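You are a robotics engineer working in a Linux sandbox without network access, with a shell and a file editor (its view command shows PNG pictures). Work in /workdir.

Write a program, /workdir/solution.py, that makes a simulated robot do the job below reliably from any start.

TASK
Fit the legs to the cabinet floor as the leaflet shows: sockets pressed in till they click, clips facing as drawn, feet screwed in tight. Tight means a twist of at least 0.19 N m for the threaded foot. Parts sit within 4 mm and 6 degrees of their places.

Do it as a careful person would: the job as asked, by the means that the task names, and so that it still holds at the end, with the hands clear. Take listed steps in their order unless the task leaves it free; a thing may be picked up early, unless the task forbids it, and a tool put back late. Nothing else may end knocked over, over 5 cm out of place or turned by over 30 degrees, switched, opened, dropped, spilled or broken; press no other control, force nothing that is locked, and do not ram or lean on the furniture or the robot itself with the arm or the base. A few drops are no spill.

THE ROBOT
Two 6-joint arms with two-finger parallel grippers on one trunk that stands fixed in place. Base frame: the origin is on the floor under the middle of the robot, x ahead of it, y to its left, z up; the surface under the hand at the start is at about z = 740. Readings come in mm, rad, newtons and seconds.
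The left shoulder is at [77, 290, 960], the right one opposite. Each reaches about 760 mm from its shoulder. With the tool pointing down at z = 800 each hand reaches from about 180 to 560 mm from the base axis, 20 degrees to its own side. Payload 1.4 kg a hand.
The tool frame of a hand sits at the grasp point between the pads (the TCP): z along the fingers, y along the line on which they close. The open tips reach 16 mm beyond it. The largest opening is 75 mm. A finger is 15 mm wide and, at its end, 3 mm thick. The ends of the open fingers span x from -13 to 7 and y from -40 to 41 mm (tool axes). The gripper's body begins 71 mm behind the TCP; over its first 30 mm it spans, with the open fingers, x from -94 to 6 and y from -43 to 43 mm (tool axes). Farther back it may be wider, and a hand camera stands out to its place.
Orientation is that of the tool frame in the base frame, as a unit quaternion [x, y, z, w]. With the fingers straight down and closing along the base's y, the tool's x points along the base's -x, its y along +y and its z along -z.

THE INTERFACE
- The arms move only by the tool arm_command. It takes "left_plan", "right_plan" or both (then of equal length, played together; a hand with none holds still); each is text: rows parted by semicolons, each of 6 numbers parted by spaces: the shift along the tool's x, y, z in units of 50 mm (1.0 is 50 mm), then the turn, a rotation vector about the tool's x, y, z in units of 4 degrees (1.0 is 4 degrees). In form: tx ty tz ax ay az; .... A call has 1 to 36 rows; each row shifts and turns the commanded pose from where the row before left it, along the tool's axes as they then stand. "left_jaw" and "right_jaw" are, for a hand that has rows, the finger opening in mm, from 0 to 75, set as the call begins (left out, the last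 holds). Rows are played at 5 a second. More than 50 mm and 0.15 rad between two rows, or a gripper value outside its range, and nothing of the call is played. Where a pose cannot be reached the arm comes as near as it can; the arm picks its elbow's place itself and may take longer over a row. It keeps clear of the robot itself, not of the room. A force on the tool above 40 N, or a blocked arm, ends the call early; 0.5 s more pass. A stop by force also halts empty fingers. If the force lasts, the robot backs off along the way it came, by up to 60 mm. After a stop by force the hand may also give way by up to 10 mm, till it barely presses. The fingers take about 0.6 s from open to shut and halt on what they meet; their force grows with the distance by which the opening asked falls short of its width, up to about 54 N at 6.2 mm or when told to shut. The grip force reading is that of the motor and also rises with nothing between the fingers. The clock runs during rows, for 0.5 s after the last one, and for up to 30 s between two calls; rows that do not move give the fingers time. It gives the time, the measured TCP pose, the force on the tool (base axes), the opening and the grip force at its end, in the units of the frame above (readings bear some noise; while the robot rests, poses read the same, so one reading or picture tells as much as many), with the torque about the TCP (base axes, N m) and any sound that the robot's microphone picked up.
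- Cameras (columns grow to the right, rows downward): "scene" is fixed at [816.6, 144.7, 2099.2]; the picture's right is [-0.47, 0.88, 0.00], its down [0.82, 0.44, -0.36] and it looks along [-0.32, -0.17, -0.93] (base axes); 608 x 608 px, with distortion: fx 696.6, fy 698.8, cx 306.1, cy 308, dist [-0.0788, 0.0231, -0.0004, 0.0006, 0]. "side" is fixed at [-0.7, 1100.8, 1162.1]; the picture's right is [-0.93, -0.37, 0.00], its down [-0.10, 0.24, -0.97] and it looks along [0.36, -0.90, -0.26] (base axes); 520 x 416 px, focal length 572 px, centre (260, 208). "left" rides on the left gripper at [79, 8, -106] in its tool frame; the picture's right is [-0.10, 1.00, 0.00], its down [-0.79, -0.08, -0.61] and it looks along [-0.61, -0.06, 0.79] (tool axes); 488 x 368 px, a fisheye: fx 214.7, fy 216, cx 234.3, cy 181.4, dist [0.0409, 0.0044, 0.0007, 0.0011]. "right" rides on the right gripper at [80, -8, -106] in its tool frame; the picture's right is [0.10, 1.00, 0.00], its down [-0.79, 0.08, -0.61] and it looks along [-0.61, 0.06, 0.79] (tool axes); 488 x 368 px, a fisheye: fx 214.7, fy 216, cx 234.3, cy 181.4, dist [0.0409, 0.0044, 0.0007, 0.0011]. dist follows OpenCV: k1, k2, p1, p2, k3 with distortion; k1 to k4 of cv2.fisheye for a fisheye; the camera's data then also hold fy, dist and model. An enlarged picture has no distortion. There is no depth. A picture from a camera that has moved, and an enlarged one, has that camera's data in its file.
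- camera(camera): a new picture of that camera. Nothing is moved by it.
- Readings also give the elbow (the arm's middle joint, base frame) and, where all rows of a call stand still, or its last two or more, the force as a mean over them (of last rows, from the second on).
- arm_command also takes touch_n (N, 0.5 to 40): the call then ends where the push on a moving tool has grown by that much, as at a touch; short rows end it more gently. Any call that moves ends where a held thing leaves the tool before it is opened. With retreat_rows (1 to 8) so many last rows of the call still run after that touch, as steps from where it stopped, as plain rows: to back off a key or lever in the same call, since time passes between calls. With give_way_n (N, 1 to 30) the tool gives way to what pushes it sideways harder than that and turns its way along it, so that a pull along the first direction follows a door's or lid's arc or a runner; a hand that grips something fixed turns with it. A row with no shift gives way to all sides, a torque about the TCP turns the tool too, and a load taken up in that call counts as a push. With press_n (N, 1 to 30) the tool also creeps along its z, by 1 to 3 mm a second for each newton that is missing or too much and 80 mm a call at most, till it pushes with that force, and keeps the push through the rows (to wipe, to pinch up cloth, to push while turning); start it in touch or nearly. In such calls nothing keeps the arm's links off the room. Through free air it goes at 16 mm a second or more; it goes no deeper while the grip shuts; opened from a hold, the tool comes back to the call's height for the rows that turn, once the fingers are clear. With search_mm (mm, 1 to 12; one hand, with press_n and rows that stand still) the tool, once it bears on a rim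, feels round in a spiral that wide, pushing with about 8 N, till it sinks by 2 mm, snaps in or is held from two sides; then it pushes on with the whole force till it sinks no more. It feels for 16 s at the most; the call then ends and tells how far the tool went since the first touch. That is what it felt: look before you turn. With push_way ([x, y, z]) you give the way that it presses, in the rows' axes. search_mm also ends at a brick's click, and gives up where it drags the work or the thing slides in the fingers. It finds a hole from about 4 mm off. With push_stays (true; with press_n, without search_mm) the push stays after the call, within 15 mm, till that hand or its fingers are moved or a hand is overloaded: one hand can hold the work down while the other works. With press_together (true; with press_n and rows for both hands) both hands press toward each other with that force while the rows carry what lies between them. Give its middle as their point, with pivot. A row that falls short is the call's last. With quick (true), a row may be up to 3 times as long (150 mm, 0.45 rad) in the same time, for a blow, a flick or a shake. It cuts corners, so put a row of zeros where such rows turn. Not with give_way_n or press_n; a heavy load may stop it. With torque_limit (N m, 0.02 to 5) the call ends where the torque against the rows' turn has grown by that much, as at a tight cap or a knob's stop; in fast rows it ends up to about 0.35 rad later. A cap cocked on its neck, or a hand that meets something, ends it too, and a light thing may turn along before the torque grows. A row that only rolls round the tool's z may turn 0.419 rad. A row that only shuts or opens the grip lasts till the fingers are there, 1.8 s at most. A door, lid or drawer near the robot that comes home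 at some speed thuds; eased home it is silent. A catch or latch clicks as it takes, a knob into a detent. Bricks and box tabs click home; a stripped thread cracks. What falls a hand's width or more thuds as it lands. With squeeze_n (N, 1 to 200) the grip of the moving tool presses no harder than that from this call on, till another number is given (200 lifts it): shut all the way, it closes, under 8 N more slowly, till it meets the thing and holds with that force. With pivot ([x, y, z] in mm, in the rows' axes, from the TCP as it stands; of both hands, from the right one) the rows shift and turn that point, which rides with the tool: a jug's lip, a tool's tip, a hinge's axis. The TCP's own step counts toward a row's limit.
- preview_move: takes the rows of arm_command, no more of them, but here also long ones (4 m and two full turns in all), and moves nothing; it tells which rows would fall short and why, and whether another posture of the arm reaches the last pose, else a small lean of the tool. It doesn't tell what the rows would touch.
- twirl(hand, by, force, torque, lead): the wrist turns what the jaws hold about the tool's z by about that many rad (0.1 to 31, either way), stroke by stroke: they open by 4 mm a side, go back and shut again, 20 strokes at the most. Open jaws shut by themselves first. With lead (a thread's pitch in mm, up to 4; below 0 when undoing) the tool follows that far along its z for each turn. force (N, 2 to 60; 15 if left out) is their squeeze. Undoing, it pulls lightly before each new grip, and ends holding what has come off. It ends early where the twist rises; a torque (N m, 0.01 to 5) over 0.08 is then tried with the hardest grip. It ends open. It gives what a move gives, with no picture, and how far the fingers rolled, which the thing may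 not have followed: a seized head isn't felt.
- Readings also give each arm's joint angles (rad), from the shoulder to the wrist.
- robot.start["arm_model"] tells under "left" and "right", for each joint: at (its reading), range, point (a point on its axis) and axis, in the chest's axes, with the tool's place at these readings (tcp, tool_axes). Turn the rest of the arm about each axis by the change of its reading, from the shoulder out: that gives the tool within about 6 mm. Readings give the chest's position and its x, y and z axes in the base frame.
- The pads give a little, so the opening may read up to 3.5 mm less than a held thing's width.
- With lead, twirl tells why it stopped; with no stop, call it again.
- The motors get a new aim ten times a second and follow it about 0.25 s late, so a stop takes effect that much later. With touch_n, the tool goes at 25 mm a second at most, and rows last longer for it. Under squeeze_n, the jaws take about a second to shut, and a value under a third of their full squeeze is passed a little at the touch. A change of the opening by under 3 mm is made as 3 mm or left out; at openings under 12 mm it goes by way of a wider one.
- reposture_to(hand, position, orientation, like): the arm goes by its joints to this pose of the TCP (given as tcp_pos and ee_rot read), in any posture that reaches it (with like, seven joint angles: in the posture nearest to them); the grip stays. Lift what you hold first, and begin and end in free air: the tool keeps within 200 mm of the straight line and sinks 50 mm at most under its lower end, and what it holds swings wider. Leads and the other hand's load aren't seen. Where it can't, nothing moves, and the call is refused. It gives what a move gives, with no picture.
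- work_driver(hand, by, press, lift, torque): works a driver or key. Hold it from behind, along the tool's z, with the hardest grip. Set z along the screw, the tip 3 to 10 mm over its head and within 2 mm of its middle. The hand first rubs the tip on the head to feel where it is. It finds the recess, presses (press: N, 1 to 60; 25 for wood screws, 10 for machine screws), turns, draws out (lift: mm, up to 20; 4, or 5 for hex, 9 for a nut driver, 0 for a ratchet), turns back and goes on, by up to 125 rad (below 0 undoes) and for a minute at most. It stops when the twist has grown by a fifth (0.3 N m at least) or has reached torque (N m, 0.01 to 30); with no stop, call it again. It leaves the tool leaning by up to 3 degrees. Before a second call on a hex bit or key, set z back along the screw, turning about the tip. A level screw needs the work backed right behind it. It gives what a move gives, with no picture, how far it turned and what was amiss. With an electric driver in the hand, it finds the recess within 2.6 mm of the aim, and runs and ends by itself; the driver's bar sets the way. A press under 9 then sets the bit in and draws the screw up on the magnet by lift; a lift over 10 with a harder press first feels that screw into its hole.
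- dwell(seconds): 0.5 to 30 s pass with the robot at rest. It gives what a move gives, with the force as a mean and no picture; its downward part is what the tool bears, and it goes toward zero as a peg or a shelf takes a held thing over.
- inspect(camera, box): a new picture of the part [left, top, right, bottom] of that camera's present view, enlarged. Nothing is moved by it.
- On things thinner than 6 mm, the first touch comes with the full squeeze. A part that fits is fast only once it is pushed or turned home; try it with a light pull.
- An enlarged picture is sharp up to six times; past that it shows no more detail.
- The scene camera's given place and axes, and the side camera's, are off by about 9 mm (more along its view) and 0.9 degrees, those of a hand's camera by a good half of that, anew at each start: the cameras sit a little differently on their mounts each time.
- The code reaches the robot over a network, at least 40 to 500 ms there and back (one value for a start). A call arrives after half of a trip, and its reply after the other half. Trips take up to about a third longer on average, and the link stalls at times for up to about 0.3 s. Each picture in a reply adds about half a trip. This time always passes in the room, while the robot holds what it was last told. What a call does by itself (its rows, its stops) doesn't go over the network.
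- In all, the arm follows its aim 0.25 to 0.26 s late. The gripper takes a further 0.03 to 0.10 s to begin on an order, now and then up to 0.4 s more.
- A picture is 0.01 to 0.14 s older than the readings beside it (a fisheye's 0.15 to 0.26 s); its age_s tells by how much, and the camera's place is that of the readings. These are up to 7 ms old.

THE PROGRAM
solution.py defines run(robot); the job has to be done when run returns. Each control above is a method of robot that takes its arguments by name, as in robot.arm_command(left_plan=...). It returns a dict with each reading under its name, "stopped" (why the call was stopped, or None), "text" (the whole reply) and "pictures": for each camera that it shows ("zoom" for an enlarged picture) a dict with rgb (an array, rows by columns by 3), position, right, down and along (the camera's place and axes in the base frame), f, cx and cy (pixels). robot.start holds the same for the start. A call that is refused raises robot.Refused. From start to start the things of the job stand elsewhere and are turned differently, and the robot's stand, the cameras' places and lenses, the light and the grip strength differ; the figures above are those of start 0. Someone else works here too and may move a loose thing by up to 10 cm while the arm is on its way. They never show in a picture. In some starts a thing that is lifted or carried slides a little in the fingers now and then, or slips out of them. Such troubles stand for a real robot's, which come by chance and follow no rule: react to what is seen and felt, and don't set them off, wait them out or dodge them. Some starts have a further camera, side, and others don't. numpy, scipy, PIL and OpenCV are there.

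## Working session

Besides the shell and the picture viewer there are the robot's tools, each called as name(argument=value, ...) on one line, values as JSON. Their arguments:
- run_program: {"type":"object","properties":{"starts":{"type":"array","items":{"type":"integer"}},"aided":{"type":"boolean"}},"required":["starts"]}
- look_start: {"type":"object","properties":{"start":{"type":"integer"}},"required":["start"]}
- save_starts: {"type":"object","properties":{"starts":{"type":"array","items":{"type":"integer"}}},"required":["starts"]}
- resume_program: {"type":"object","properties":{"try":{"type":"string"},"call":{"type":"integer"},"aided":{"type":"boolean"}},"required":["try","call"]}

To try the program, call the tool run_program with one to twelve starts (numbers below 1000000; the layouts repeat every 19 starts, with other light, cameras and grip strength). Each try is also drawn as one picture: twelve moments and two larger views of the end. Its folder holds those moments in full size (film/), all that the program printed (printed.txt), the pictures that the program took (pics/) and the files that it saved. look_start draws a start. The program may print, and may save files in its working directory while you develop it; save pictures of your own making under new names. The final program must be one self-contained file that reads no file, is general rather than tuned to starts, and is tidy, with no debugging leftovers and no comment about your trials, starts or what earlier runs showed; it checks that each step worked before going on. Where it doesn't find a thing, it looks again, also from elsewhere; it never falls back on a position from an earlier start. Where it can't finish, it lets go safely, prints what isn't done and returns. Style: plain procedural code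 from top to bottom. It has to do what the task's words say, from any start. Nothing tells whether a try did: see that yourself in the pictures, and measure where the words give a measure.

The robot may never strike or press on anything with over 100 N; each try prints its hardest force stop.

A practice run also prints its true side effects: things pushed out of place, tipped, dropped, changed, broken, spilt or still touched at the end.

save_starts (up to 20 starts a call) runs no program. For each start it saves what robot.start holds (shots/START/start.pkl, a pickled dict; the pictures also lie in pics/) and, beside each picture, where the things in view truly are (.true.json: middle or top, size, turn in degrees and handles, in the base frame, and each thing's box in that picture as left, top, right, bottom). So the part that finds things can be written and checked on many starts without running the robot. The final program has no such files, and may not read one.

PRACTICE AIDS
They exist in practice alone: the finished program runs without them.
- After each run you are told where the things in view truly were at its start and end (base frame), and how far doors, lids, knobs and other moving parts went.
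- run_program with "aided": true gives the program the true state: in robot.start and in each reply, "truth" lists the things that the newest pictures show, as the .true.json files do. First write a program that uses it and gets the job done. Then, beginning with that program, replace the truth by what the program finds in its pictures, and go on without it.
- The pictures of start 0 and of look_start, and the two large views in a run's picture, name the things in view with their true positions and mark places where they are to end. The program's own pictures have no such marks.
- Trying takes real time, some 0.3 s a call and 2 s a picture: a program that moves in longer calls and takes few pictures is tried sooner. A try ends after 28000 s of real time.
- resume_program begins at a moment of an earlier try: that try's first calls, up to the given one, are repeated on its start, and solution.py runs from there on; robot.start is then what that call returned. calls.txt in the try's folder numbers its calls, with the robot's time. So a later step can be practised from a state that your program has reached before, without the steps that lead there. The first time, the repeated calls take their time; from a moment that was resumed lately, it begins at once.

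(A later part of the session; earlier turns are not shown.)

```bash
cd /workdir; cat src/m_handle.py src/n_screw.py
```

```text
SEAT = {"socket": 759.0, "tube": 774.0, "clip": 800.0, "foot": 861.0}
MOUTH = {"socket": FLOOR_Z, "tube": 800.0, "clip": 879.0, "foot": 879.0}
SQUEEZE = {"socket": 200, "tube": 200, "clip": 25, "foot": 200}

def refit(views, parts, part):
    """Measures a loose part anew. Gives the shift from its old pose to the new one."""
    doubt = [4, 4, 0.7, 0, 0, 0.15] if part.get("rest") else [4, 4, 2, 0.08, 0.08, 0.15]
    if part["kind"] != "clip" and abs(part["T"][2, 2]) > 0.99:
        doubt[5] = 0
    T, share = fit_part(hiding(views, but(parts, part)), part["kind"], part["T"], doubt, (9, 6, 4, 3, 2, 2))
    log("  refit", show(gap(part["T"], T)), "%.2f" % share)  #DEV
    check(share > 0.2, "a %s isn't seen where it was" % part["kind"])
    shift, part["T"] = T @ np.linalg.inv(part["T"]), T
    versus(part, "refit")  #DEV
    return shift

def fetch(arm, parts, part, tool, grip):
    """Picks a part up by this grip."""
    kind, width = part["kind"], GRIPS[part["kind"]][grip][1]
    part["failures"] = part.get("failures", 0) + 1
    travel(arm, parts, within_reach(arm, raised(tool, max(915 - tool[2, 3], 80))), 2, opening_for(width))
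    views = [look(arm, parts)]
    check_places(views[0], parts)
    tool = refit(views, parts, part) @ tool
    travel(arm, parts, joints_for(arm, raised(tool, 55)), 3)
    views.append(look(arm, parts))
    check_places(views[1], parts)
    tool = refit(views[-1 if part.get("rest") else 0:], parts, part) @ tool
    settle(arm, raised(tool, min(moved(part["T"], np.vstack(SHAPES[kind]))[:, 2].max() - tool[2, 3] + 24, 45)), within=1.5)
    above = straight(arm, tool, step=8, wait=3)
    rep(arm, "down %.1f" % above)  #DEV
    if 1.5 < above < 5:
        above = straight(arm, raised(tool, -above / 2), step=4, wait=2) - above / 2
    check(above < 5, "the fingers met something beside a %s" % kind)
    stay(arm, 1, 0, squeeze_n=SQUEEZE[kind])
    stay(arm, 2)
    rep(arm, "shut")  #DEV
    check(-4.5 < arm["width"] - width < 2.5, "a %s isn't rightly between the fingers" % kind)
    arm["grip"] = np.linalg.inv(true_pose(arm)) @ part["T"]
    arm["grip"][1, 3] = np.linalg.inv(GRIPS[kind][grip][0])[1, 3]
    arm["held"], arm["held width"], part["held"] = part, arm["width"], True
    straight(arm, raised(true_pose(arm), 55), step=12)
    part["failures"] -= 1

def sharpened(zoom):
    """Search widths that suit an enlarged picture, for a fit that is already near."""
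    return np.maximum(np.array([4, 2.5, 1.6, 1.1, 1.1]) * zoom["f"][0] / 215, 2)

def fit_held(arm, parts, view):
    """Measures how the part lies in the fingers. Gives whether it is seen there."""
    part, tool, grip = arm["held"], true_pose(arm), arm["grip"]
    kind, others = part["kind"], but(parts, part)
    views, edges = hiding([view], others), part_edges(kind, 1.0)
    doubt = [2.5, 0.6, 2.5, 0.012, 0.07, 0.012, 0.15 if kind == "clip" else 1e-4]
    place = lambda x: tool @ nudge(x[:6]) @ grip @ frame(turn(x[6] * UP))
    starts = [(0, 0, 0, 0)] + [(0, 0, 0, 0.25), (0, 0, 0, -0.25)] * (kind == "clip") + [
        (0, 6, 0, 0), (0, 0, 0.2, 0), (0, 0, -0.2, 0), (6, 0, 0, 0), (-6, 0, 0, 0), (0, 12, 0, 0), (0, 5, 0.4, 0), (0, 5, -0.4, 0)]
    fits = []
    for along, out, tip, spin in starts:
        fits.append(fit_edges(views, edges, place, doubt, (10, 7, 5, 3, 2, 2), [along, 0, out, 0, tip, 0, spin], 0.5))
        if fits[-1][1] > 0.75 * fits[-1][2]:
            break
    x, matched, seen, _ = max(fits, key=lambda fit: fit[1] / (fit[2] + 20))
    log("  held", show(x[:6]), "%.1f" % np.degrees(x[6]), matched, seen, len(fits))  #DEV
    zoom = close_up(arm, view, moved(place(x), np.vstack(SHAPES[kind])))
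    x, matched, seen, _ = fit_edges(hiding([zoom], others), edges, place, doubt, sharpened(zoom), x, 0.7)
    log("  zoom", show(x[:6]), "%.1f" % np.degrees(x[6]), matched, seen, "swell %.1f" % DEV["swell"])  #DEV
    if matched > 0.4 * seen + 10:
        arm["grip"], part["T"] = np.linalg.inv(tool) @ place(x), place(x)
    versus(part, "held")  #DEV
    return matched > 0.4 * seen + 10

def fit_lean(views, parts, tube):
    """Measures how a tube leans in its socket."""
    pivot = frame(p=[*tube["hole"], SEAT["tube"] + 8])
    place = lambda x: pivot @ nudge(np.r_[x[:2], 0, x[2:], 0]) @ frame(p=-8 * UP)
    start = np.r_[0, 0, turn_of(tube["T"][:3, :3])[:2]] if tube["T"][2, 2] < 1 else None
    x, matched, seen, _ = fit_edges(hiding(views, but(parts, tube)), part_edges("tube"), place, [0.6, 0.6, 0.04, 0.04], (8, 5, 3, 2, 2), start, 0.4)
    log("  lean", show(np.r_[x[:2], 0, x[2:], 0]), matched, seen, "top", moved(place(x), [0, 0, 105])[:2] - tube["hole"])  #DEV
    if matched > 0.4 * seen + 10:
        tube["T"] = place(x)
    versus(tube, "lean")  #DEV

def hand_for(arm, parts, goal, rise, ignored=()):
    """The cost and the hand's pose of the best way to hold the part at the goal, as it lies in the fingers now."""
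    grips = [(np.linalg.inv(arm["grip"]), arm["held width"], 0)]
    cost, tools = options(arm, arm["held"]["kind"], goal, obstacles(arm, parts, ignored), rise, grips)
    return cost[0], tools[0]

def show_held(arm, parts, tool):
    """Holds the part near this pose with nothing but the white floor behind it, and measures it there.

    Gives the picture, or None if the part isn't seen in the fingers from two places.
    """
    held = arm["held"]
    shifts = np.array([(x, y, z) for x in range(-120, 151, 15) for y in range(-180, 181, 15) for z in (0, 25, 50)], float)
    poses = frame(p=shifts) @ tool
    eye, corners = moved(poses, arm["mount"][:3, 3]), moved(poses @ arm["grip"], np.vstack(BULK[held["kind"]]))
    sight = unit(corners.mean(1) - eye)
    behind = eye + sight * ((FLOOR_Z - eye[:, 2]) / np.minimum(sight[:, 2], -0.1))[:, None]
    others = np.vstack([moved(p["T"], PART_SKIN[p["kind"]][::6]) for p in but(parts, held)] + [UP])
    spread = (unit(corners - eye[:, None]) @ sight[..., None]).min(1)
    crowd = ((unit(others - eye[:, None]) @ sight[..., None])[..., 0] > spread - 0.01).sum(1)
    cost = np.maximum(np.abs(behind[:, :2]) - [70, 85], 0).sum(1) + 0.3 * np.linalg.norm(shifts, axis=1) + 6 * np.minimum(crowd, 25)
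    Q = joints_for(arm, poses)
    cost[leeway(arm["chain"], Q) < 0.06] = np.inf
    for _ in range(2):
        best = np.argsort(cost)[:min(200, np.isfinite(cost).sum())]
        check(len(best), "a pose is out of reach")
        i = best[np.minimum(room_for(arm, Q[best], carried(arm), obstacles(arm, parts)), 12).argmax()]
        travel(arm, parts, Q[i], 3)
        view = look(arm, parts)
        if fit_held(arm, parts, view):
            return view
        cost += 100 * (np.linalg.norm(shifts - shifts[i], axis=1) < 50)
    return None

def bear_down(arm, T):
    """Pushes straight down toward T, harder step by step, to just under the arm's force stop."""
    push = 16
    for _ in range(5):
        reply = play(arm, line(arm, T), step=8, wait=2, push=-push * UP)
        rep(arm, "push %.0f" % push)  #DEV
        force = reply[arm["hand"] + "_wrist_force"][2]
        if arm["aim"] is None or force > (28 if arm["clicked"] else 34):
            break
        push += min(36 - force, 12)
    relieve(arm)

def press_socket(arm, seated):
    """Presses the socket home from just over its hole, with a new grip if it sticks half way. Gives whether it clicked."""
    arm["clicked"] = False
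    above = straight(arm, raised(seated, 5), step=4, wait=2)
    rep(arm, "touch %.1f" % (above + 5))  #DEV
    versus(dict(arm["held"], T=true_pose(arm) @ arm["grip"]), "touch", True)  #DEV
    for _ in range(3):
        bear_down(arm, raised(seated, 2))
        rep(arm, "eased")  #DEV
        if arm["clicked"] or true_pose(arm)[2, 3] - seated[2, 3] > 7:
            break
        stay(arm, 3, opening_for(arm["width"]))
        settle(arm, raised(seated, 4))
        stay(arm, 1, 0)
    return arm["clicked"]

def slide_on(arm, entered, seated):
    """Lowers a part that fits loosely, first a little way and then to its seat. Gives whether it got there."""
    above = straight(arm, entered, step=5, wait=2)
    rep(arm, "enter %.1f" % above)  #DEV
    if above > 6:
        return False
    above = straight(arm, raised(seated, -3), step=8, wait=2)
    rep(arm, "seat %.1f" % (above - 3))  #DEV
    if above > 4.5:
        above = straight(arm, raised(seated, -3), step=8, wait=3, push=-8 * UP)
        rep(arm, "seat %.1f" % (above - 3))  #DEV
    return above < 6

def rise_over(kind, goal):
    return MOUTH[kind] - goal[2, 3] + 14

def put_in(arm, parts, goal, hole):
    """Fits the held part at its place. Gives whether that worked; if not, the part is still held."""
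    part = arm["held"]
    kind, rise = part["kind"], rise_over(part["kind"], goal)
    leg = [p for p in parts if p.get("hole") == hole]
    tube = next((p for p in leg if p["kind"] == "tube"), None)
    for aside in ((0, 0), (0, 0), (1.5, 0), (-1.5, 0), (0, 1.5), (0, -1.5)):
        cost, seated = hand_for(arm, parts, goal, rise, leg)
        if not np.isfinite(cost):
            return False
        upright = seated @ arm["grip"]
        views = [show_held(arm, parts, raised(seated, rise + 12))]
        if views[0] is None or not np.isfinite(hand_for(arm, parts, goal, rise, leg)[0]):
            return False
        seated = frame(p=seated[:3, :2] @ aside * [1, 1, 0]) @ upright @ np.linalg.inv(arm["grip"])
        tip = arm["grip"][:3, 3]
        for close in (False, True):
            if tube:
                fit_lean(views[-1:] if kind == "clip" else views, parts, tube)
            lean = moved(tube["T"], HEIGHT["tube"] * UP)[:2] - hole if tube else np.zeros(2)
            mouth = frame(p=[*lean, rise - 14]) @ seated
            if not close:
                travel(arm, parts, joints_for(arm, raised(mouth, 16)), 0)
            if not close or np.linalg.norm((moved(true_pose(arm), tip) - moved(mouth, tip))[:2]) > 0.8:
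                settle(arm, raised(mouth, 5), point=tip, within=0.8 if close else 1.2)
            if not close:
                views.append(look(arm, parts))
                versus(part, "hover")  #DEV
        # A clip tips off its rest unless the back of its ring lies against the tube.
        seated = frame(p=-2.5 * (kind == "clip") * goal[:3, 0]) @ seated
        if press_socket(arm, seated) if kind == "socket" else slide_on(arm, raised(mouth, -12), seated):
            versus(dict(part, T=true_pose(arm) @ arm["grip"]), "seated", True)  #DEV
            let_go(arm, max(rise, 40))
            part.update(T=goal, hole=hole)
            return True
        relieve(arm)
        straight(arm, raised(mouth, 16), step=10)
    return False

def set_down(arm, parts, station):
    """Puts the held part down in the station's pose, and measures where it has come to rest."""
    part = arm["held"]
    cost, tool = hand_for(arm, parts, station, 45)
    check(np.isfinite(cost), "a %s can't be set down" % part["kind"])
    level = tool @ arm["grip"]
    show_held(arm, parts, raised(tool, 45))
    tool = level @ np.linalg.inv(arm["grip"])
    travel(arm, parts, joints_for(arm, raised(tool, 25)), 2)
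    look(arm, parts)
    settle(arm, raised(tool, 12), within=3)
    straight(arm, raised(tool, -2), step=4, wait=2)
    rep(arm, "set down")  #DEV
    let_go(arm, 45)
    part.update(T=level, rest=True)
    go(arm, [within_reach(arm, raised(true_pose(arm), 50))], wait=2)
    refit([look(arm, parts)], parts, part)

def look_at(arm, parts, point, way):
    """A picture that shows a point clear of the fingers, from above and from about this side of it."""
    swing, slope, far, heading, pitch = (v.ravel() for v in np.meshgrid(
        np.radians(np.arange(-60, 61, 20)), [0.5, 0.8], [200, 260], np.arange(-120, 121, 20), [0, 15, 30, 45]))
    poses = pointing([0, 0, 0], heading, pitch)
    eye = point + far[:, None] * unit(UP + slope[:, None] * (turn(np.multiply.outer(swing, UP)) @ way))
    poses[:, :3, 3] = eye - moved(poses, arm["mount"][:3, 3])
    x, y, z = moved(np.linalg.inv(poses @ arm["mount"]), point).T
    Q = joints_for(arm, poses)
    good = np.flatnonzero((np.abs(x) < 0.6 * z) & (y < -0.25 * z) & (y > -0.7 * z) & (leeway(arm["chain"], Q) > 0.08))
    check(len(good), "a pose is out of reach")
    Q = Q[good[np.argsort((3 * np.abs(swing) + far / 60 - 2 * slope + 0.7 * np.linalg.norm(Q - arm["q"], axis=1))[good])]][:150]
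    travel(arm, parts, Q[np.minimum(room_for(arm, Q, hand_skin(75), obstacles(arm, parts)), 22).argmax()], 3, 75)
    return look(arm, parts)

def measure_clip(arm, parts, clip, goal):
    """How a clip lies on its leg, as a nudge from its goal, or None if it isn't seen there."""
    view = look_at(arm, parts, moved(goal, [20, 0, 7]), goal[:3, 0])
    zoom = close_up(arm, view, moved(goal, drum(42, 0, 14)))
    leg = drum(16.5, goal[2, 3] + HEIGHT["clip"], MOUTH["clip"]) + [*clip["hole"], 0]
    view, zoom = (dict(v, hidden=v["hidden"] | paint(v, [leg], grow=2))
                  for v in hiding([view, zoom], [p for p in but(parts, clip) if p["kind"] in ("clip", "foot")]))
    turns = np.radians(np.arange(-180, 180, 8))
    cover = [np.maximum(colour_at(view, "clip", goal @ frame(turn(a * UP))), -0.5).sum() for a in turns]
    edges, place = part_edges("clip", 1.0), lambda x: goal @ frame(turn(x[5] * UP)) @ nudge(np.r_[x[:5], 0])
    fits = []
    for a in (0, turns[np.argmax(cover)]):
        for out, tip in ((0, 0), (4, 0.16)):
            x = fit_edges([view], edges, place, [2.5, 1.5, 0.7, 0.02, 0.07, 3], (6, 4, 3, 2), [out, 0, 0, 0, tip, a], 0.5)[0]
            fits.append(fit_edges([zoom], edges, place, [2.5, 1.5, 0.7, 0.02, 0.07, 3], sharpened(zoom)[1:], x, 0.7))
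    x, matched, seen, _ = max(fits, key=lambda fit: fit[1] / (fit[2] + 20))
    log("  CLIP", show(x), matched, seen)  #DEV
    versus(dict(clip, T=place(x)), "measured")  #DEV
    return x if matched > 0.4 * seen + 10 else None

GRIP_Z = 888.0
RUN_DOWN = 1150.0

def leaning(hole, way, by):
    """The move that leans a leg by so many degrees this way, about its root."""
    root = frame(p=[*hole, SEAT["tube"] + 11])
    return root @ frame(turn(np.radians(by) * np.cross(UP, way))) @ np.linalg.inv(root)

def plan_strokes(arms, parts, hole):
    """The arm, and the hand's poses in 10 degree steps, for the best clockwise stroke on a foot."""
    best = (-np.inf, None, None)
    headings = np.arange(180, -181, -10)
    for arm in arms:
        solids = obstacles(arm, parts, [p for p in parts if p.get("hole") == hole and p["kind"] in ("tube", "foot")])
        for pitch in range(0, 46, 5):
            poses = pointing([*hole, GRIP_Z], headings, pitch)
            Q = joints_for(arm, raised(poses[:, None], np.array([-6, 40])))
            ok = (leeway(arm["chain"], Q).min(1) > 0.12) & (room_for(arm, Q[:, 0], hand_skin(75), solids) > 7)
            first = 0
            for i in range(len(ok)):
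                if not ok[i]:
                    first = i + 1
                elif i > first and np.abs(Q[i, 0] - Q[i - 1, 0]).max() > 0.6:
                    first = i
                merit = min(i - first, 16) - pitch / 4 - 0.2 * abs(Q[(first + i) // 2, 0, 5]) + (arm["side"] * hole[1] > 0) * 3
                if 4 <= i - first <= 16 and merit > best[0]:
                    best = (merit, arm, poses[first:i + 1])
    check(best[1], "no hand can turn a foot")
    return best[1:]

def twist_on(arm, reply):
    """The twist that the fingers bear about their own length."""
    return -float(np.array(reply[arm["hand"] + "_torque"]) @ skeleton(arm["chain"], arm["q"])[0][:3, 2])

def grip_foot(arm):
    stay(arm, 1, 0, squeeze_n=200)
    check(abs(arm["width"] - 55) < 4, "a foot isn't rightly between the fingers")

def tighten(arm, parts, poses, hole):
    """Twists a seated foot tight. Its tube would spin along, so it is pressed down and leant against its socket's wall."""
    shoulder = moved(arm["stand"], arm["chain"]["point"][0])[:2] - hole
    push = -min(36, 13000 / (np.linalg.norm(shoulder) - 20)) * UP
    openings = [-p["T"][:3, 0] for p in parts if p.get("hole") == hole and p["kind"] == "clip"]
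    way = unit(sum(openings) if openings else np.r_[shoulder, 0])
    lean, twists = 5.0, []
    for _ in range(4):
        go(arm, [joints_for(arm, poses[0])], step=44, wait=2)
        grip_foot(arm)
        Q = joints_for(arm, leaning(hole, way, lean) @ poses)
        play(arm, Q[:1], step=10, push=push)
        rep(arm, "lean")  #DEV
        if arm["aim"] is not None:
            twists.append(twist_on(arm, play(arm, Q[1:], step=25, push=push)))
            rep(arm, " tight %.1f %.0f %.2f" % (lean, -push[2], twists[-1]))  #DEV
            versus(next(p for p in parts if p.get("hole") == hole and p["kind"] == "foot"), "tight", True)  #DEV
            versus(next(p for p in parts if p.get("hole") == hole and p["kind"] == "tube"))  #DEV
        if arm["aim"] is None:
            push *= 0.88
        else:
            lean += 0.6 * (twists[-1] < 0.34)
            go(arm, [joints_for(arm, poses[-1])], step=15, push=0.6 * push)
        relieve(arm)
        stay(arm, 1, 75)
        if len(twists) > 1 and min(twists[-2:]) > 0.3:
            break
    return twists

def screw(arms, parts, foot):
    """Runs a foot down in strokes and tightens it."""
    hole = foot["hole"]
    arm, poses = plan_strokes(arms, parts, hole)
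    log("strokes", hole, arm["hand"], len(poses), "pitch %.0f" % np.degrees(np.arccos(min(1, -poses[0][2, 2]))))  #DEV
    park(arms, parts, arm)
    travel(arm, parts, joints_for(arm, raised(poses[0], 40)), 3, 75)
    look(arm, parts)
    settle(arm, raised(poses[0], 34), within=2)
    straight(arm, poses[0], step=10, wait=2)
    Q = joints_for(arm, poses)
    at = 0
    while foot.setdefault("turned", 0) < RUN_DOWN:
        go(arm, Q[at::-1], step=44, wait=1)
        at = min(len(Q) - 1, int((RUN_DOWN - foot["turned"]) / 10) + 1)
        grip_foot(arm)
        reply = go(arm, Q[[0, *range(at + 1)]], step=44, wait=1, push=-18 * UP)
        foot["turned"] += 10 * at
        rep(arm, "turn %.2f" % twist_on(arm, reply))  #DEV
        versus(foot, "turn", True)  #DEV
        versus(next(p for p in parts if p.get("hole") == hole and p["kind"] == "tube"))  #DEV
        relieve(arm)
        stay(arm, 1, 75)
    first = len(Q) // 2 - 2
    go(arm, Q[np.linspace(at, first, abs(at - first) + 1).astype(int)], step=44)
    tighten(arm, parts, poses[first:first + 5], hole)
    straight(arm, raised(true_pose(arm), 40), step=20, wait=2)
    foot["T"] = raised(foot["T"], -13)
    foot["tight"] = True
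    for p in parts:  #DEV
        if p.get("hole") == hole: versus(p, "after", p["kind"] == "socket")  #DEV
    for p in parts:  #DEV
        if p.get("hole") == hole and p["kind"] == "clip": measure_clip(arm, parts, p, p["T"])  #DEV
```

```bash
cd /workdir; cat src/y_run.py src/z_dev.py; cat dev.py; cat sv.py; cat cl.py; cat tight.py; cat so.py; ls; cat dev.json
```

```text
# The leaflet's steps: each part's hole, its underside's height over its kind's seat, and the way that a clip's plate faces.
JOB = ([(kind, hole, 0, 0) for kind in ("socket", "tube") for hole in HOLES]
       + [("clip", HOLES[0], 0, 90), ("clip", HOLES[2], 0, 90), ("clip", HOLES[2], HEIGHT["clip"], 180), ("clip", HOLES[3], 0, 180)]
       + [("foot", hole, 0, 0) for hole in HOLES])

def set_aside(arm, parts):
    """Puts down whatever the hand holds, on a free place of the floor."""
    kind = arm["held"]["kind"]
    poses = stations(kind, but(parts, arm["held"]), RESTS[kind])
    set_down(arm, parts, min(poses, key=lambda T: hand_for(arm, parts, T, 45)[0] + 10 * (T[2, 2] < 0.99)))

def recover(arms, parts):
    """Frees the hands and looks for the parts anew."""
    for arm in arms:
        if np.abs(arm["q"] - PARKED).max() > 0.2:
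            if arm["held"]:
                relieve(arm)
                go(arm, [within_reach(arm, raised(true_pose(arm), 30))], step=12)
                set_aside(arm, parts)
            else:
                relieve(arm)
                stay(arm, 3, max(arm["jaw"], opening_for(arm["width"])))
                go(arm, [within_reach(arm, raised(true_pose(arm), np.clip(925 - true_pose(arm)[2, 3], 0, 60)))], step=12)
    survey(arms, parts)

def do_step(arms, parts, step):
    """Makes the next move toward one step of the job. Gives whether the step is done."""
    kind, hole, height, heading = step
    goal = frame(turn(np.radians(heading) * UP), [*hole, SEAT[kind] + height])
    loose = [p for p in parts if p["kind"] == kind and not p.get("hole")]
    check(loose, "no loose %s is found" % kind)
    move = plan_move(arms, parts, loose, goal, rise_over(kind, goal), [p for p in parts if p.get("hole") == hole])
    check(move, "no hand can get at a %s" % kind)
    arm, part, tool, grip, station = move
    log("MOVE", step, arm["hand"], middle(part).round(), "pitch %.0f" % np.degrees(np.arccos(min(1, -tool[2, 2]))), "w", GRIPS[kind][grip][1], "" if station is None else station[:3, 2:].T.round(2).tolist())  #DEV
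    park(arms, parts, arm)
    fetch(arm, parts, part, tool, grip)
    if station is not None:
        set_down(arm, parts, station)
    elif put_in(arm, parts, goal, hole):
        part["step"] = step
        if kind == "clip":
            measure_clip(arm, parts, part, goal)
        else:
            look(arm, parts)
        versus(part, "DONE")  #DEV
    else:
        log("FAILED to put in")  #DEV
        set_aside(arm, parts)
    return "step" in part

def open_steps(parts):
    return [step for step in JOB if not any(p.get("step") == step for p in parts)]

def loose_feet(parts):
    return [p for p in parts if p["kind"] == "foot" and p.get("hole") and not p.get("tight")]

def work(arms, parts, done=0):
    setbacks, moves, upset = 0, 0, not parts
    while (open_steps(parts) or loose_feet(parts)) and setbacks < 5 and moves < 9:
        try:
            if upset:
                recover(arms, parts)
                upset = False
            checkpoint(arms, parts, 20 - len(open_steps(parts)) - 4 + sum("tight" in p for p in parts))  #DEV
            moves += 1
            if not open_steps(parts):
                screw(arms, parts, loose_feet(parts)[0])
                setbacks = moves = 0
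            elif do_step(arms, parts, open_steps(parts)[0]):
                setbacks = moves = 0
        except RuntimeError as trouble:
            print("Setback:", trouble)
            log("SETBACK", trouble)  #DEV
            upset, setbacks = True, setbacks + 1
    park(arms, parts)
    print("Not done: %s" % (open_steps(parts),) if open_steps(parts) or loose_feet(parts) else "Done.")

def run(robot):
    arms = [make_arm(robot, hand, np.eye(4)) for hand in ("left", "right")]
    for arm in arms:
        play(arm, [PARKED], jaw=75)
    stand = find_floor(view_of(robot.camera(camera="scene")["pictures"]["scene"]))
    for arm in arms:
        arm["stand"] = stand
    work(arms, [], 0)

OFF={0:(100,0),1:(0,0),2:(50,-50),3:(0,0),4:(50,150),5:(50,-50),6:(100,0),7:(150,50),8:(0,0),9:(100,50),10:(50,0),11:(100,150),12:(150,50),13:(150,0),14:(0,0),15:(0,50),16:(150,150),17:(50,50),18:(0,100)}
class Spy:
    def __init__(s,r): s.r=r;s.start=r.start;s.n=0;s.truth=r.start.get('truth');s.Refused=r.Refused;s.clock=r.start['clock']
    def __getattr__(s,k):
        def f(**a):
            if s.clock>DEV.get('tmax',2500)+200: raise KeyboardInterrupt
            s.n+=1;o=getattr(s.r,k)(**a);s.clock=o.get('clock',s.clock)
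            if o.get('truth'): s.truth=o['truth']
            if 'heard' in o['text'] and 'snap' not in o['text']: log('HEARD',[l for l in o['text'].split('\n') if 'heard' in l])
            return o
        return f
def flush_views():
    for v in KEPT:
        w={k:x for k,x in v.items() if k not in('layers','tints','rgb')}
        w['png']=cv2.imencode('.png',v['rgb'])[1]
        if 'hidden' in w: w['hidden']=cv2.imencode('.png',w['hidden'])[1]
        os.makedirs('views',exist_ok=True);pickle.dump(w,open('views/%d.pkl'%v['n'],'wb'))
    KEPT.clear()
def checkpoint(arms,parts,done):
    n=DEV['robot'].n;flush_views();log('CHECKPOINT',n,'done',done)
    pickle.dump(([{k:v for k,v in a.items() if k!='robot' and k!='reply'} for a in arms],parts,done,n),open('ck%d.pkl'%n,'wb'))
    if done>=DEV.get('until',99) or DEV['robot'].clock>DEV.get('tmax',2500) or os.path.exists('/workdir/STOP') or os.path.exists('STOP'): raise KeyboardInterrupt
def restore(robot):
    arms,parts,done,robot.n=pickle.load(open(DEV['resume'],'rb'))
    for a in arms:
        a['robot']=robot
        if 'goal' not in a: a.update(goal=None,aim=None,lag=LAG.copy(),clicked=False)
    return arms,parts,done
real_run=run
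if os.path.exists('/workdir/exp.py'): exec(open('/workdir/exp.py').read())
def run(robot):
    import json,traceback
    start=int(os.getcwd().split('start')[-1].split('_')[0].split('/')[0]) if 'start' in os.getcwd() else None
    if os.path.exists('/workdir/dev.json'): DEV.update(json.load(open('/workdir/dev.json')))
    if robot.start['clock']<1: DEV['resume']=None
    if start is None: start=DEV['start']
    DEV.update(robot=Spy(robot),log=open('log.txt','w'),centre=np.array([335+OFF[start%19][0],-105+OFF[start%19][1],0.]))
    try: work(*restore(DEV['robot'])) if DEV.get('resume') else real_run(DEV['robot'])
    except KeyboardInterrupt: print('stopped early')
    except Exception: log(traceback.format_exc());print(traceback.format_exc()[-400:])
    finally: flush_views();log('END')
import glob,pickle,json,time
for f in sorted(glob.glob('/workdir/src/[a-w]_*.py')): exec(compile(open(f).read(),f,'exec'))
from tr import truth
from mont import mont
from scipy.optimize import least_squares
np.set_printoptions(suppress=True,precision=2,linewidth=200)
OFF={0:(100,0),1:(0,0),2:(50,-50),3:(0,0),4:(50,150),5:(50,-50),6:(100,0),7:(150,50),8:(0,0),9:(100,50),10:(50,0),11:(100,150),12:(150,50),13:(150,0),14:(0,0),15:(0,50),16:(150,150),17:(50,50),18:(0,100)}
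def centre(i): return np.array([335+OFF[i%19][0],-105+OFF[i%19][1],0.])
ALL=[(x,y) for x in(-85,85) for y in(-160,160)]
def draw_fit(v,k=1):
    im=cv2.resize(v['rgb'][...,::-1],None,fx=k,fy=k,interpolation=cv2.INTER_CUBIC).copy()
    ok,uv,n,off,hgt,good=v['fit']
    for p,g in zip(uv,good): cv2.circle(im,tuple(np.round((p+0.5)*k-0.5).astype(int)),1,(0,255,0) if g else (0,0,255),-1)
    return im
def draw_fit(v,k=1,gamma=1):
    im=cv2.resize((255*(v['rgb'][...,::-1]/255.)**gamma).astype(np.uint8),None,fx=k,fy=k,interpolation=cv2.INTER_CUBIC).copy()
    if 'hidden' in v:
        im[cv2.resize(v['hidden'],im.shape[1::-1],interpolation=0)>0,0]=110
    if 'fit' in v:
        uv,n,off,hgt=v['fit']
        for p,g in zip(uv,(hgt>0)&(abs(off)<1.2)):
            x,y=np.round((p+0.5)*k-0.5).astype(int);im[y:y+2,x:x+2]=(0,255,0) if g else (0,0,255)
    return im
def tool_of(r,h): return frame(Rot.from_quat(r[h+'_ee_rot']).as_matrix(),r[h+'_tcp_pos'])
SETS=[96,97,98,99,100,102,103,104,107,108,112,113]
HEIGHT={'socket':41,'tube':105,'foot':44,'clip':14}
def true_part(t,c):
    kind=next(k for k in SHAPES if k in t['name']);p=np.array(t['centre'])-c
    a=np.radians(t['yaw']-90)
    if kind=='clip': p=p-12*np.array([np.cos(a),np.sin(a),0])
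    return {'kind':kind,'T':frame(turn(a*UP),[p[0],p[1],t['foot_top_z'][0]]),'tilt':t['tilt'],'centre':np.array(t['centre'])-c}
def survey_data(i):
    V,tr,S,arms=pickle.load(open(glob.glob(f'/workdir/runs/*_start{i}/survey.pkl')[-1],'rb'))
    given=V['scene']['T'];m=locate(V['scene'],HOLES,np.r_[[10]*3,[0.016]*3],0.03)
    for n in('zl','zr','zm'): V[n]['T']=V['scene']['T']@np.linalg.inv(given)@V[n]['T']
    return V,[true_part(t,centre(i)) for t in truth(i%19)],S,arms,m
def load_view(run,n):
    w=pickle.load(open(glob.glob(f'/workdir/runs/{run}*/views/{n}.pkl')[0],'rb'))
    w['rgb']=cv2.imdecode(w.pop('png'),1)
    if 'hidden' in w: w['hidden']=cv2.imdecode(w['hidden'],0)
    return w
def load_ck(run,n): return pickle.load(open(glob.glob(f'/workdir/runs/{run}*/ck{n}.pkl')[0],'rb'))
def draw_parts(v,parts,k=1,gamma=0.8):
    v=dict(v);v.pop('fit',0);im=draw_fit(v,k,gamma)
    for p in parts:
        P=outline([moved(p['T'],V) for V in SHAPES[p['kind']]],v['T'][:3,3],0,2)[0]
        P=P[(P-v['T'][:3,3])@v['T'][:3,2]>0]
        for x,y in np.round((project(v,P)+0.5)*k-0.5).astype(int):
            if 0<=x<im.shape[1] and 0<=y<im.shape[0]: im[y,x]=(0,255,0)
    return im
def tile(ims,cols,out='/workdir/v/m.png'):
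    h,w=max(i.shape[0] for i in ims),max(i.shape[1] for i in ims);rows=-(-len(ims)//cols)
    M=np.zeros((rows*h,cols*w,3),np.uint8)
    for k,i in enumerate(ims): M[k//cols*h:k//cols*h+i.shape[0],k%cols*w:k%cols*w+i.shape[1]]=i
    cv2.imwrite(out,M)
# sv.py run cols scale n n n ... [ckN] : montage of kept views (with parts of checkpoint N, else with last fit)
from dev import *
import sys
run,cols,k=sys.argv[1],int(sys.argv[2]),float(sys.argv[3]);ns=[a for a in sys.argv[4:] if a.isdigit()];ck=[a[2:] for a in sys.argv[4:] if a.startswith('ck')]
ims=[]
for n in ns:
    v=load_view(run,n)
    if 'raw' in sys.argv: v.pop('fit',0);v.pop('hidden',0)
    im=draw_parts(v,load_ck(run,ck[0])[1],k) if ck else draw_fit(v,k,0.8)
    cv2.putText(im,n,(4,16),0,0.6,(0,255,255),2);ims.append(im)
tile(ims,cols)
# cl.py run : clip history
import sys,re,glob
for f in sorted(glob.glob(f'/workdir/runs/{sys.argv[1]}*/log.txt')):
    out=[];step=''
    for l in open(f):
        m=re.search(r'truth (seated|measured) clip \[(.*?)\].*tilt (\d+)/.*yaw (-?[\d.]+)/',l)
        if 'CLIP' in l: est=re.search(r'CLIP \((.*?)\) (\d+) (\d+)',l);e=[float(x) for x in est[1].replace('|','').split()]
        if 'strokes' in l: out.append('\n   S')
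        if m:
            x,y,z=map(float,m[2].split());hx,hy=(85 if x>0 else -85),(160 if y>0 else -160);r=((x-hx)**2+(y-hy)**2)**.5
            out.append('%s r%.0f t%s y%.0f'%('|' if m[1]=='seated' else '>',r,m[3],float(m[4]))+(' (%.1f %.1f t%.0f y%.0f %s/%s)'%(e[0],e[1],e[4],e[5],est[2],est[3]) if m[1]=='measured' else ''))
    print(f.split('/')[-2],' '.join(out))
# tight.py run a b : compact view of screwing log
import sys,re,glob
L=open(glob.glob(f'/workdir/runs/{sys.argv[1]}*/log.txt')[0]).read().split('\n');a,b=int(sys.argv[2]),int(sys.argv[3])
out=[]
for l in L:
    m=re.match(r'#(\d+) t\d+ c\d+ +(.*)',l)
    if not m or not a<=int(m[1])<=b: continue
    t=m[2]
    if re.match('turn|tight|lean [lr]',t):
        g=re.match(r'(.*?) [lr] (\[.*?\]) F (\[.*?\]) Q \[.*?, .*?, (.*?)\] w (\S+)(.*)',t);out.append('%s %s %s F%s Qz %s %s'%(m[1],g[1],g[2],[round(x) for x in eval(g[3])],g[4],'BLK' if 'blocked' in g[6] else g[6][:30]))
    elif t.startswith('truth') and out and re.match('truth (turn|tight| |after)',t):
        g=re.search(r'(foot|tube|clip|socket) (\[.*?\]).*tilt (\d+)/.*yaw (-?\d+).*?\[(\d+)',t)
        if g: out[-1]+=' | %s %s t%s y%s'%(g[1][0],g[5] if g[1] in('foot','socket') else '',g[3],g[4])
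print('\n'.join(out))
# so.py run : socket presses
import sys,re,glob
for f in sorted(glob.glob(f'/workdir/runs/{sys.argv[1]}*/log.txt')):
    out=[]
    for l in open(f):
        m=re.search(r"MOVE \('socket', \((.*?)\)",l)
        if m: h=[float(x) for x in m[1].split(',')];out.append('\n  %+d%+d'%(h[0]/85,h[1]/160))
        m=re.search(r'truth touch socket \[(.*?)\].*tilt (\d+)/.*\[(\d+)',l)
        if m: x,y,z=map(float,m[1].split());out.append('[%d %d z%s t%s]'%(x-h[0],y-h[1],m[3][1:],m[2]))
        m=re.search(r' push (\d+) [lr] \[(.*?)\] F \[(.*?)\]',l)
        if m and int(m[1])>16 or m and 'snap' in l: out.append('%s:%.0f%s'%(m[1],eval(m[3])[2],'B'*('blocked' in l)+'F'*('its limit' in l)+'*'*('snap' in l)))
    print(f.split('/')[-2],' '.join(out)[:int(sys.argv[2]) if sys.argv[2:] else 500])
an1.py
an10.py
an11.py
an12.py
an13.py
an14.py
an15.py
an16.py
an17.py
an18.py
an19.py
an2.py
an20.py
an21.py
an22.py
an23.py
an24.py
an25.py
an26.py
an27.py
an28.py
an29.py
an3.py
an4.py
an5.py
an6.py
an7.py
an8.py
an9.py
build.py
cal.pkl
cl.py
dev.json
dev.py
exp_common.py
fl.py
kv.py
mont.py
old_locate.py
pics
runs
shots
so.py
solution.py
src
src_old_ctx2
src_old_ctx3
src_old_ctx4
src_old_ctx5
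src_old_ctx6
start0
sv.py
t1.py
t2.py
t3.py
t4.py
t5.py
t6.py
tight.py
tr.py
v
x1.py
x10.py
x11.py
x12.py
x2.py
x3.py
x4.py
x5.py
x6.py
x7.py
x8.py
x9.py
xcommon.py
{"until":99,"tmax":2200}
```

```bash
cd /workdir; ls runs | tail -15; ls runs/034_start53 | head -50; ls runs/034_start53/film; for s in 53 38 40 43 51 54; do grep -h "CHECKPOINT" runs/034_start$s/log.txt | tail -6 | tr '\n' ';'; echo; done
```

```text
029_start14
030_start13
031_start13
032_start14
033_start14
033_start6
034_start38
034_start40
034_start43
034_start47
034_start49
034_start51
034_start53
034_start54
035_start47
calls.txt
ck126.pkl
ck153.pkl
ck178.pkl
ck206.pkl
ck230.pkl
ck262.pkl
ck290.pkl
ck318.pkl
ck343.pkl
ck368.pkl
ck392.pkl
ck421.pkl
ck43.pkl
ck451.pkl
ck474.pkl
ck507.pkl
ck535.pkl
ck560.pkl
ck588.pkl
ck617.pkl
ck688.pkl
ck69.pkl
ck764.pkl
ck842.pkl
ck98.pkl
film
film.png
log.txt
pics
printed.txt
solution.py
views
00_0s.png
01_217s.png
02_640s.png
03_1215s.png
04_1364s.png
05_1510s.png
06_1647s.png
07_1727s.png
08_1773s.png
09_1872s.png
10_1947s.png
11_1986s.png
#560 t1086 c103 CHECKPOINT 560 done 14;#588 t1138 c105 CHECKPOINT 588 done 15;#617 t1193 c106 CHECKPOINT 617 done 16;#688 t1382 c107 CHECKPOINT 688 done 17;#764 t1582 c108 CHECKPOINT 764 done 18;#842 t1781 c110 CHECKPOINT 842 done 19;
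#526 t972 c41 CHECKPOINT 526 done 14;#552 t1021 c42 CHECKPOINT 552 done 15;#578 t1070 c43 CHECKPOINT 578 done 16;#666 t1284 c44 CHECKPOINT 666 done 17;#768 t1524 c46 CHECKPOINT 768 done 18;#847 t1728 c47 CHECKPOINT 847 done 19;
#442 t720 c37 CHECKPOINT 442 done 14;#466 t756 c39 CHECKPOINT 466 done 15;#494 t804 c40 CHECKPOINT 494 done 16;#565 t980 c41 CHECKPOINT 565 done 17;#660 t1194 c43 CHECKPOINT 660 done 18;#750 t1391 c44 CHECKPOINT 750 done 19;
#449 t756 c49 CHECKPOINT 449 done 14;#473 t795 c51 CHECKPOINT 473 done 15;#498 t836 c52 CHECKPOINT 498 done 16;#585 t1040 c53 CHECKPOINT 585 done 17;#689 t1267 c54 CHECKPOINT 689 done 18;#775 t1471 c56 CHECKPOINT 775 done 19;
#482 t831 c49 CHECKPOINT 482 done 14;#508 t876 c50 CHECKPOINT 508 done 15;#533 t918 c51 CHECKPOINT 533 done 16;#749 t1268 c53 CHECKPOINT 749 done 17;#826 t1455 c55 CHECKPOINT 826 done 18;#913 t1662 c56 CHECKPOINT 913 done 19;
#595 t1095 c52 CHECKPOINT 595 done 14;#624 t1152 c53 CHECKPOINT 624 done 15;#655 t1210 c54 CHECKPOINT 655 done 16;#757 t1450 c55 CHECKPOINT 757 done 17;#918 t1761 c57 CHECKPOINT 918 done 18;#992 t1951 c58 CHECKPOINT 992 done 19;
```

View /workdir/start0/pics/000_scene.png

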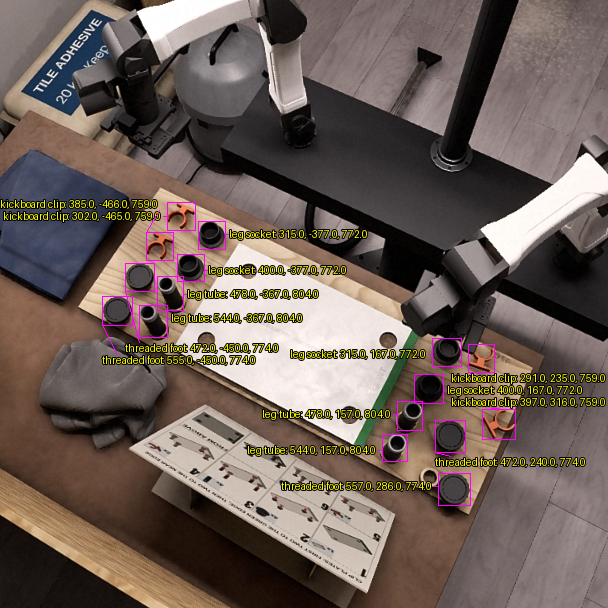

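View /workdir/runs/034_start53/film.png

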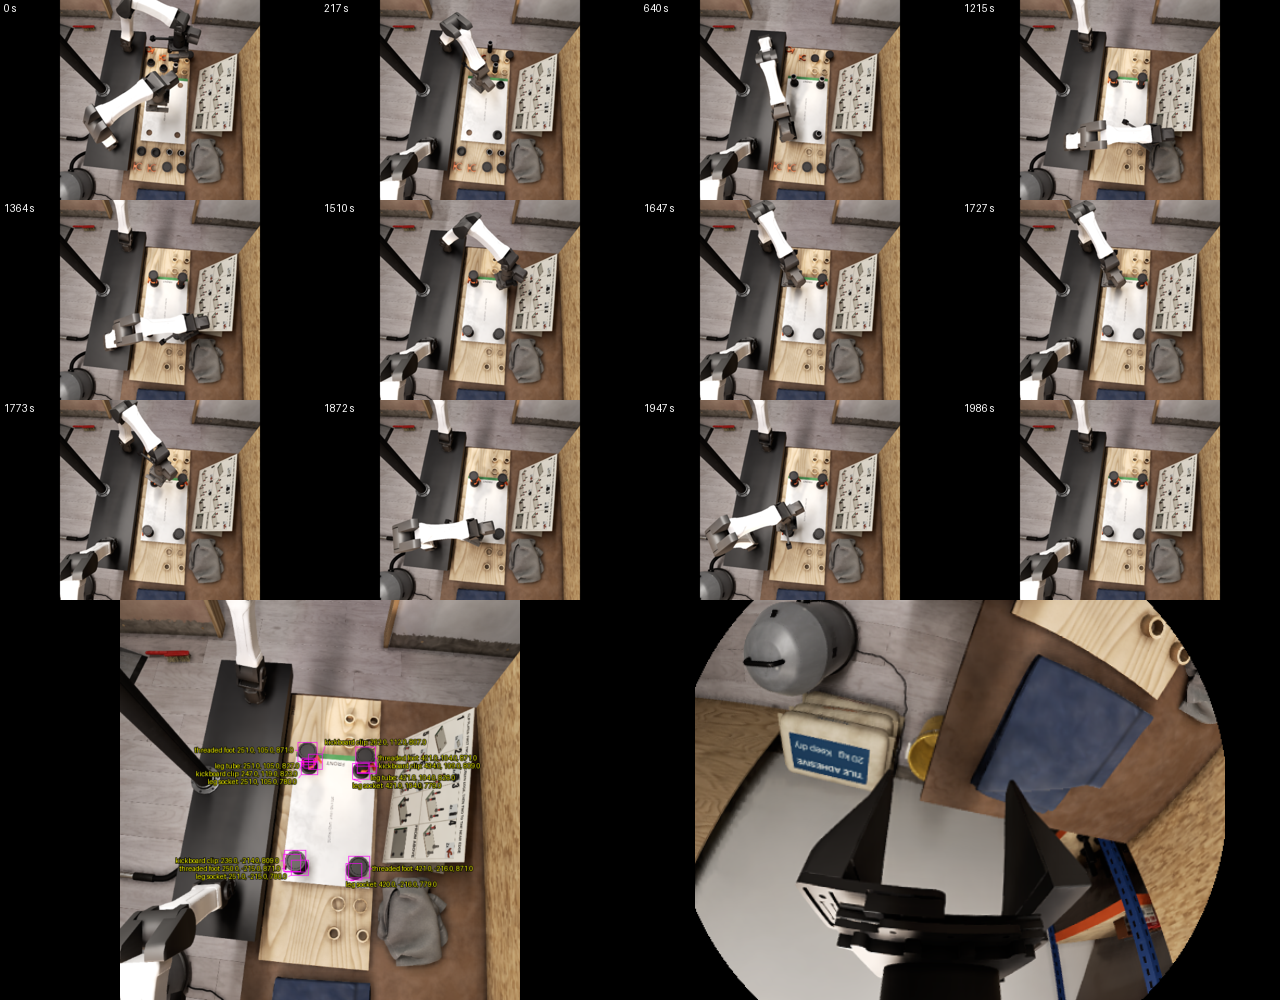

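```bash
cd /workdir; python3 cl.py 034; cat runs/034_start53/printed.txt | head -30
```

```text
034_start38 | r12 t1 y180 > r14 t13 y180 (-2.8 0.6 t12 y0 203/265) | r11 t0 y180 > r11 t0 y180 (-2.7 0.8 t9 y-0 122/254) | r14 t1 y-90 > r15 t9 y-90 (1.1 -0.9 t5 y-1 109/188) | r12 t2 y-90 > r14 t14 y-89 (-2.6 -0.3 t13 y1 236/266) 
   S 
   S > r13 t13 y105 (-0.5 -3.0 t8 y-73 131/166) 
   S > r12 t0 y167 (-1.3 1.0 t2 y-13 116/187) > r14 t16 y-121 (-0.2 -1.5 t4 y-27 44/126) 
   S > r14 t16 y-127 (-1.7 -1.6 t10 y-37 113/207)
034_start40 | r12 t1 y-180 > r13 t5 y-180 (-1.4 1.3 t4 y0 208/252) | r16 t1 y-180 > r16 t6 y180 (1.3 0.5 t5 y-0 194/267) | r13 t1 y-89 > r14 t14 y-88 (-1.4 0.3 t7 y2 91/188) | r15 t1 y-90 > r16 t10 y-89 (0.7 -0.3 t8 y1 197/263) 
   S 
   S > r14 t16 y-152 (0.1 -0.8 t1 y-61 38/106) > r13 t0 y136 (0.6 -0.1 t1 y-45 99/178) 
   S > r13 t15 y98 (-0.4 -2.6 t4 y-78 78/151) 
   S > r14 t15 y-135 (-0.5 -2.1 t9 y-43 117/214)
034_start43 | r11 t1 y179 > r11 t1 y179 (-2.7 0.4 t8 y-1 144/250) | r13 t1 y-180 > r15 t15 y-178 (-2.2 0.6 t15 y2 195/265) | r12 t2 y-90 > r14 t14 y-90 (-0.1 0.2 t5 y1 117/188) | r13 t2 y-90 > r14 t13 y-88 (-0.9 0.0 t10 y1 196/263) 
   S 
   S > r14 t14 y66 (-0.2 -1.0 t5 y-114 80/127) 
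   S > r14 t16 y-133 (0.2 -0.9 t4 y-42 47/120) > r13 t0 y155 (0.0 0.3 t1 y-25 121/186) 
   S > r14 t16 y-146 (-1.8 -2.0 t11 y-54 120/210)
034_start47 
034_start49 | r11 t1 y-180 > r11 t0 y-179 (-0.7 0.0 t-2 y1 127/208) | r11 t0 y180 > r11 t0 y-179 (-2.4 0.6 t8 y1 129/255) | r13 t1 y-90 > r14 t13 y-94 (-0.4 -0.5 t8 y-3 114/185)
034_start51 | r12 t0 y-179 > r14 t13 y-179 (-1.7 -0.8 t11 y0 229/265) | r12 t0 y180 > r13 t5 y-180 (-1.9 0.7 t5 y0 206/250) | r13 t1 y-90 > r14 t14 y-90 (-1.3 0.2 t11 y1 147/188) | r14 t2 y-90 > r15 t13 y-91 (-1.5 -0.3 t13 y-0 226/267) 
   S > r14 t14 y91 (1.2 -3.7 t10 y-88 125/140) 
   S > r13 t0 y179 (0.3 -0.1 t1 y-1 152/203) > r14 t14 y-109 (0.5 -0.9 t3 y-19 88/132) 
   S 
   S > r16 t14 y-135 (-1.2 -1.8 t10 y-47 109/196)
034_start53 | r12 t1 y-180 > r14 t12 y-179 (-1.8 1.1 t12 y1 201/263) | r13 t2 y180 > r14 t13 y-179 (-1.9 0.9 t13 y0 199/266) | r11 t0 y-90 > r13 t10 y-91 (0.1 -0.5 t8 y-0 144/186) | r13 t0 y-90 > r13 t1 y-90 (0.6 1.3 t-0 y-0 188/254) 
   S 
   S > r14 t13 y112 (0.2 -2.3 t7 y-66 127/179) 
   S > r13 t0 y125 (1.2 0.2 t-1 y-55 103/168) > r13 t15 y-163 (1.8 0.3 t-2 y-69 34/120) 
   S > r14 t13 y-94 (-1.3 0.2 t10 y-4 199/267)
034_start54 | r15 t1 y-179 > r15 t0 y180 (-0.2 3.1 t-0 y0 206/235) | r13 t1 y-179 > r15 t15 y-178 (-3.2 3.3 t13 y2 188/247) | r14 t1 y-88 > r18 t13 y-91 (1.5 -0.3 t7 y-1 120/188) | r14 t1 y-90 > r15 t9 y-90 (-0.7 0.4 t10 y-0 241/263) 
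   S > r10 t15 y74 (-2.2 -1.6 t9 y-106 104/140) 
   S 
   S > r15 t16 y-105 (-3.2 -0.3 t14 y-16 145/242) 
   S > r11 t0 y141 (-2.3 1.8 t1 y-40 109/169) > r15 t0 y-153 (-0.3 1.9 t-1 y-64 96/123)
Setback: no hand can get at a tube
Setback: no hand can get at a tube
Setback: no hand can get at a tube
Done.
```

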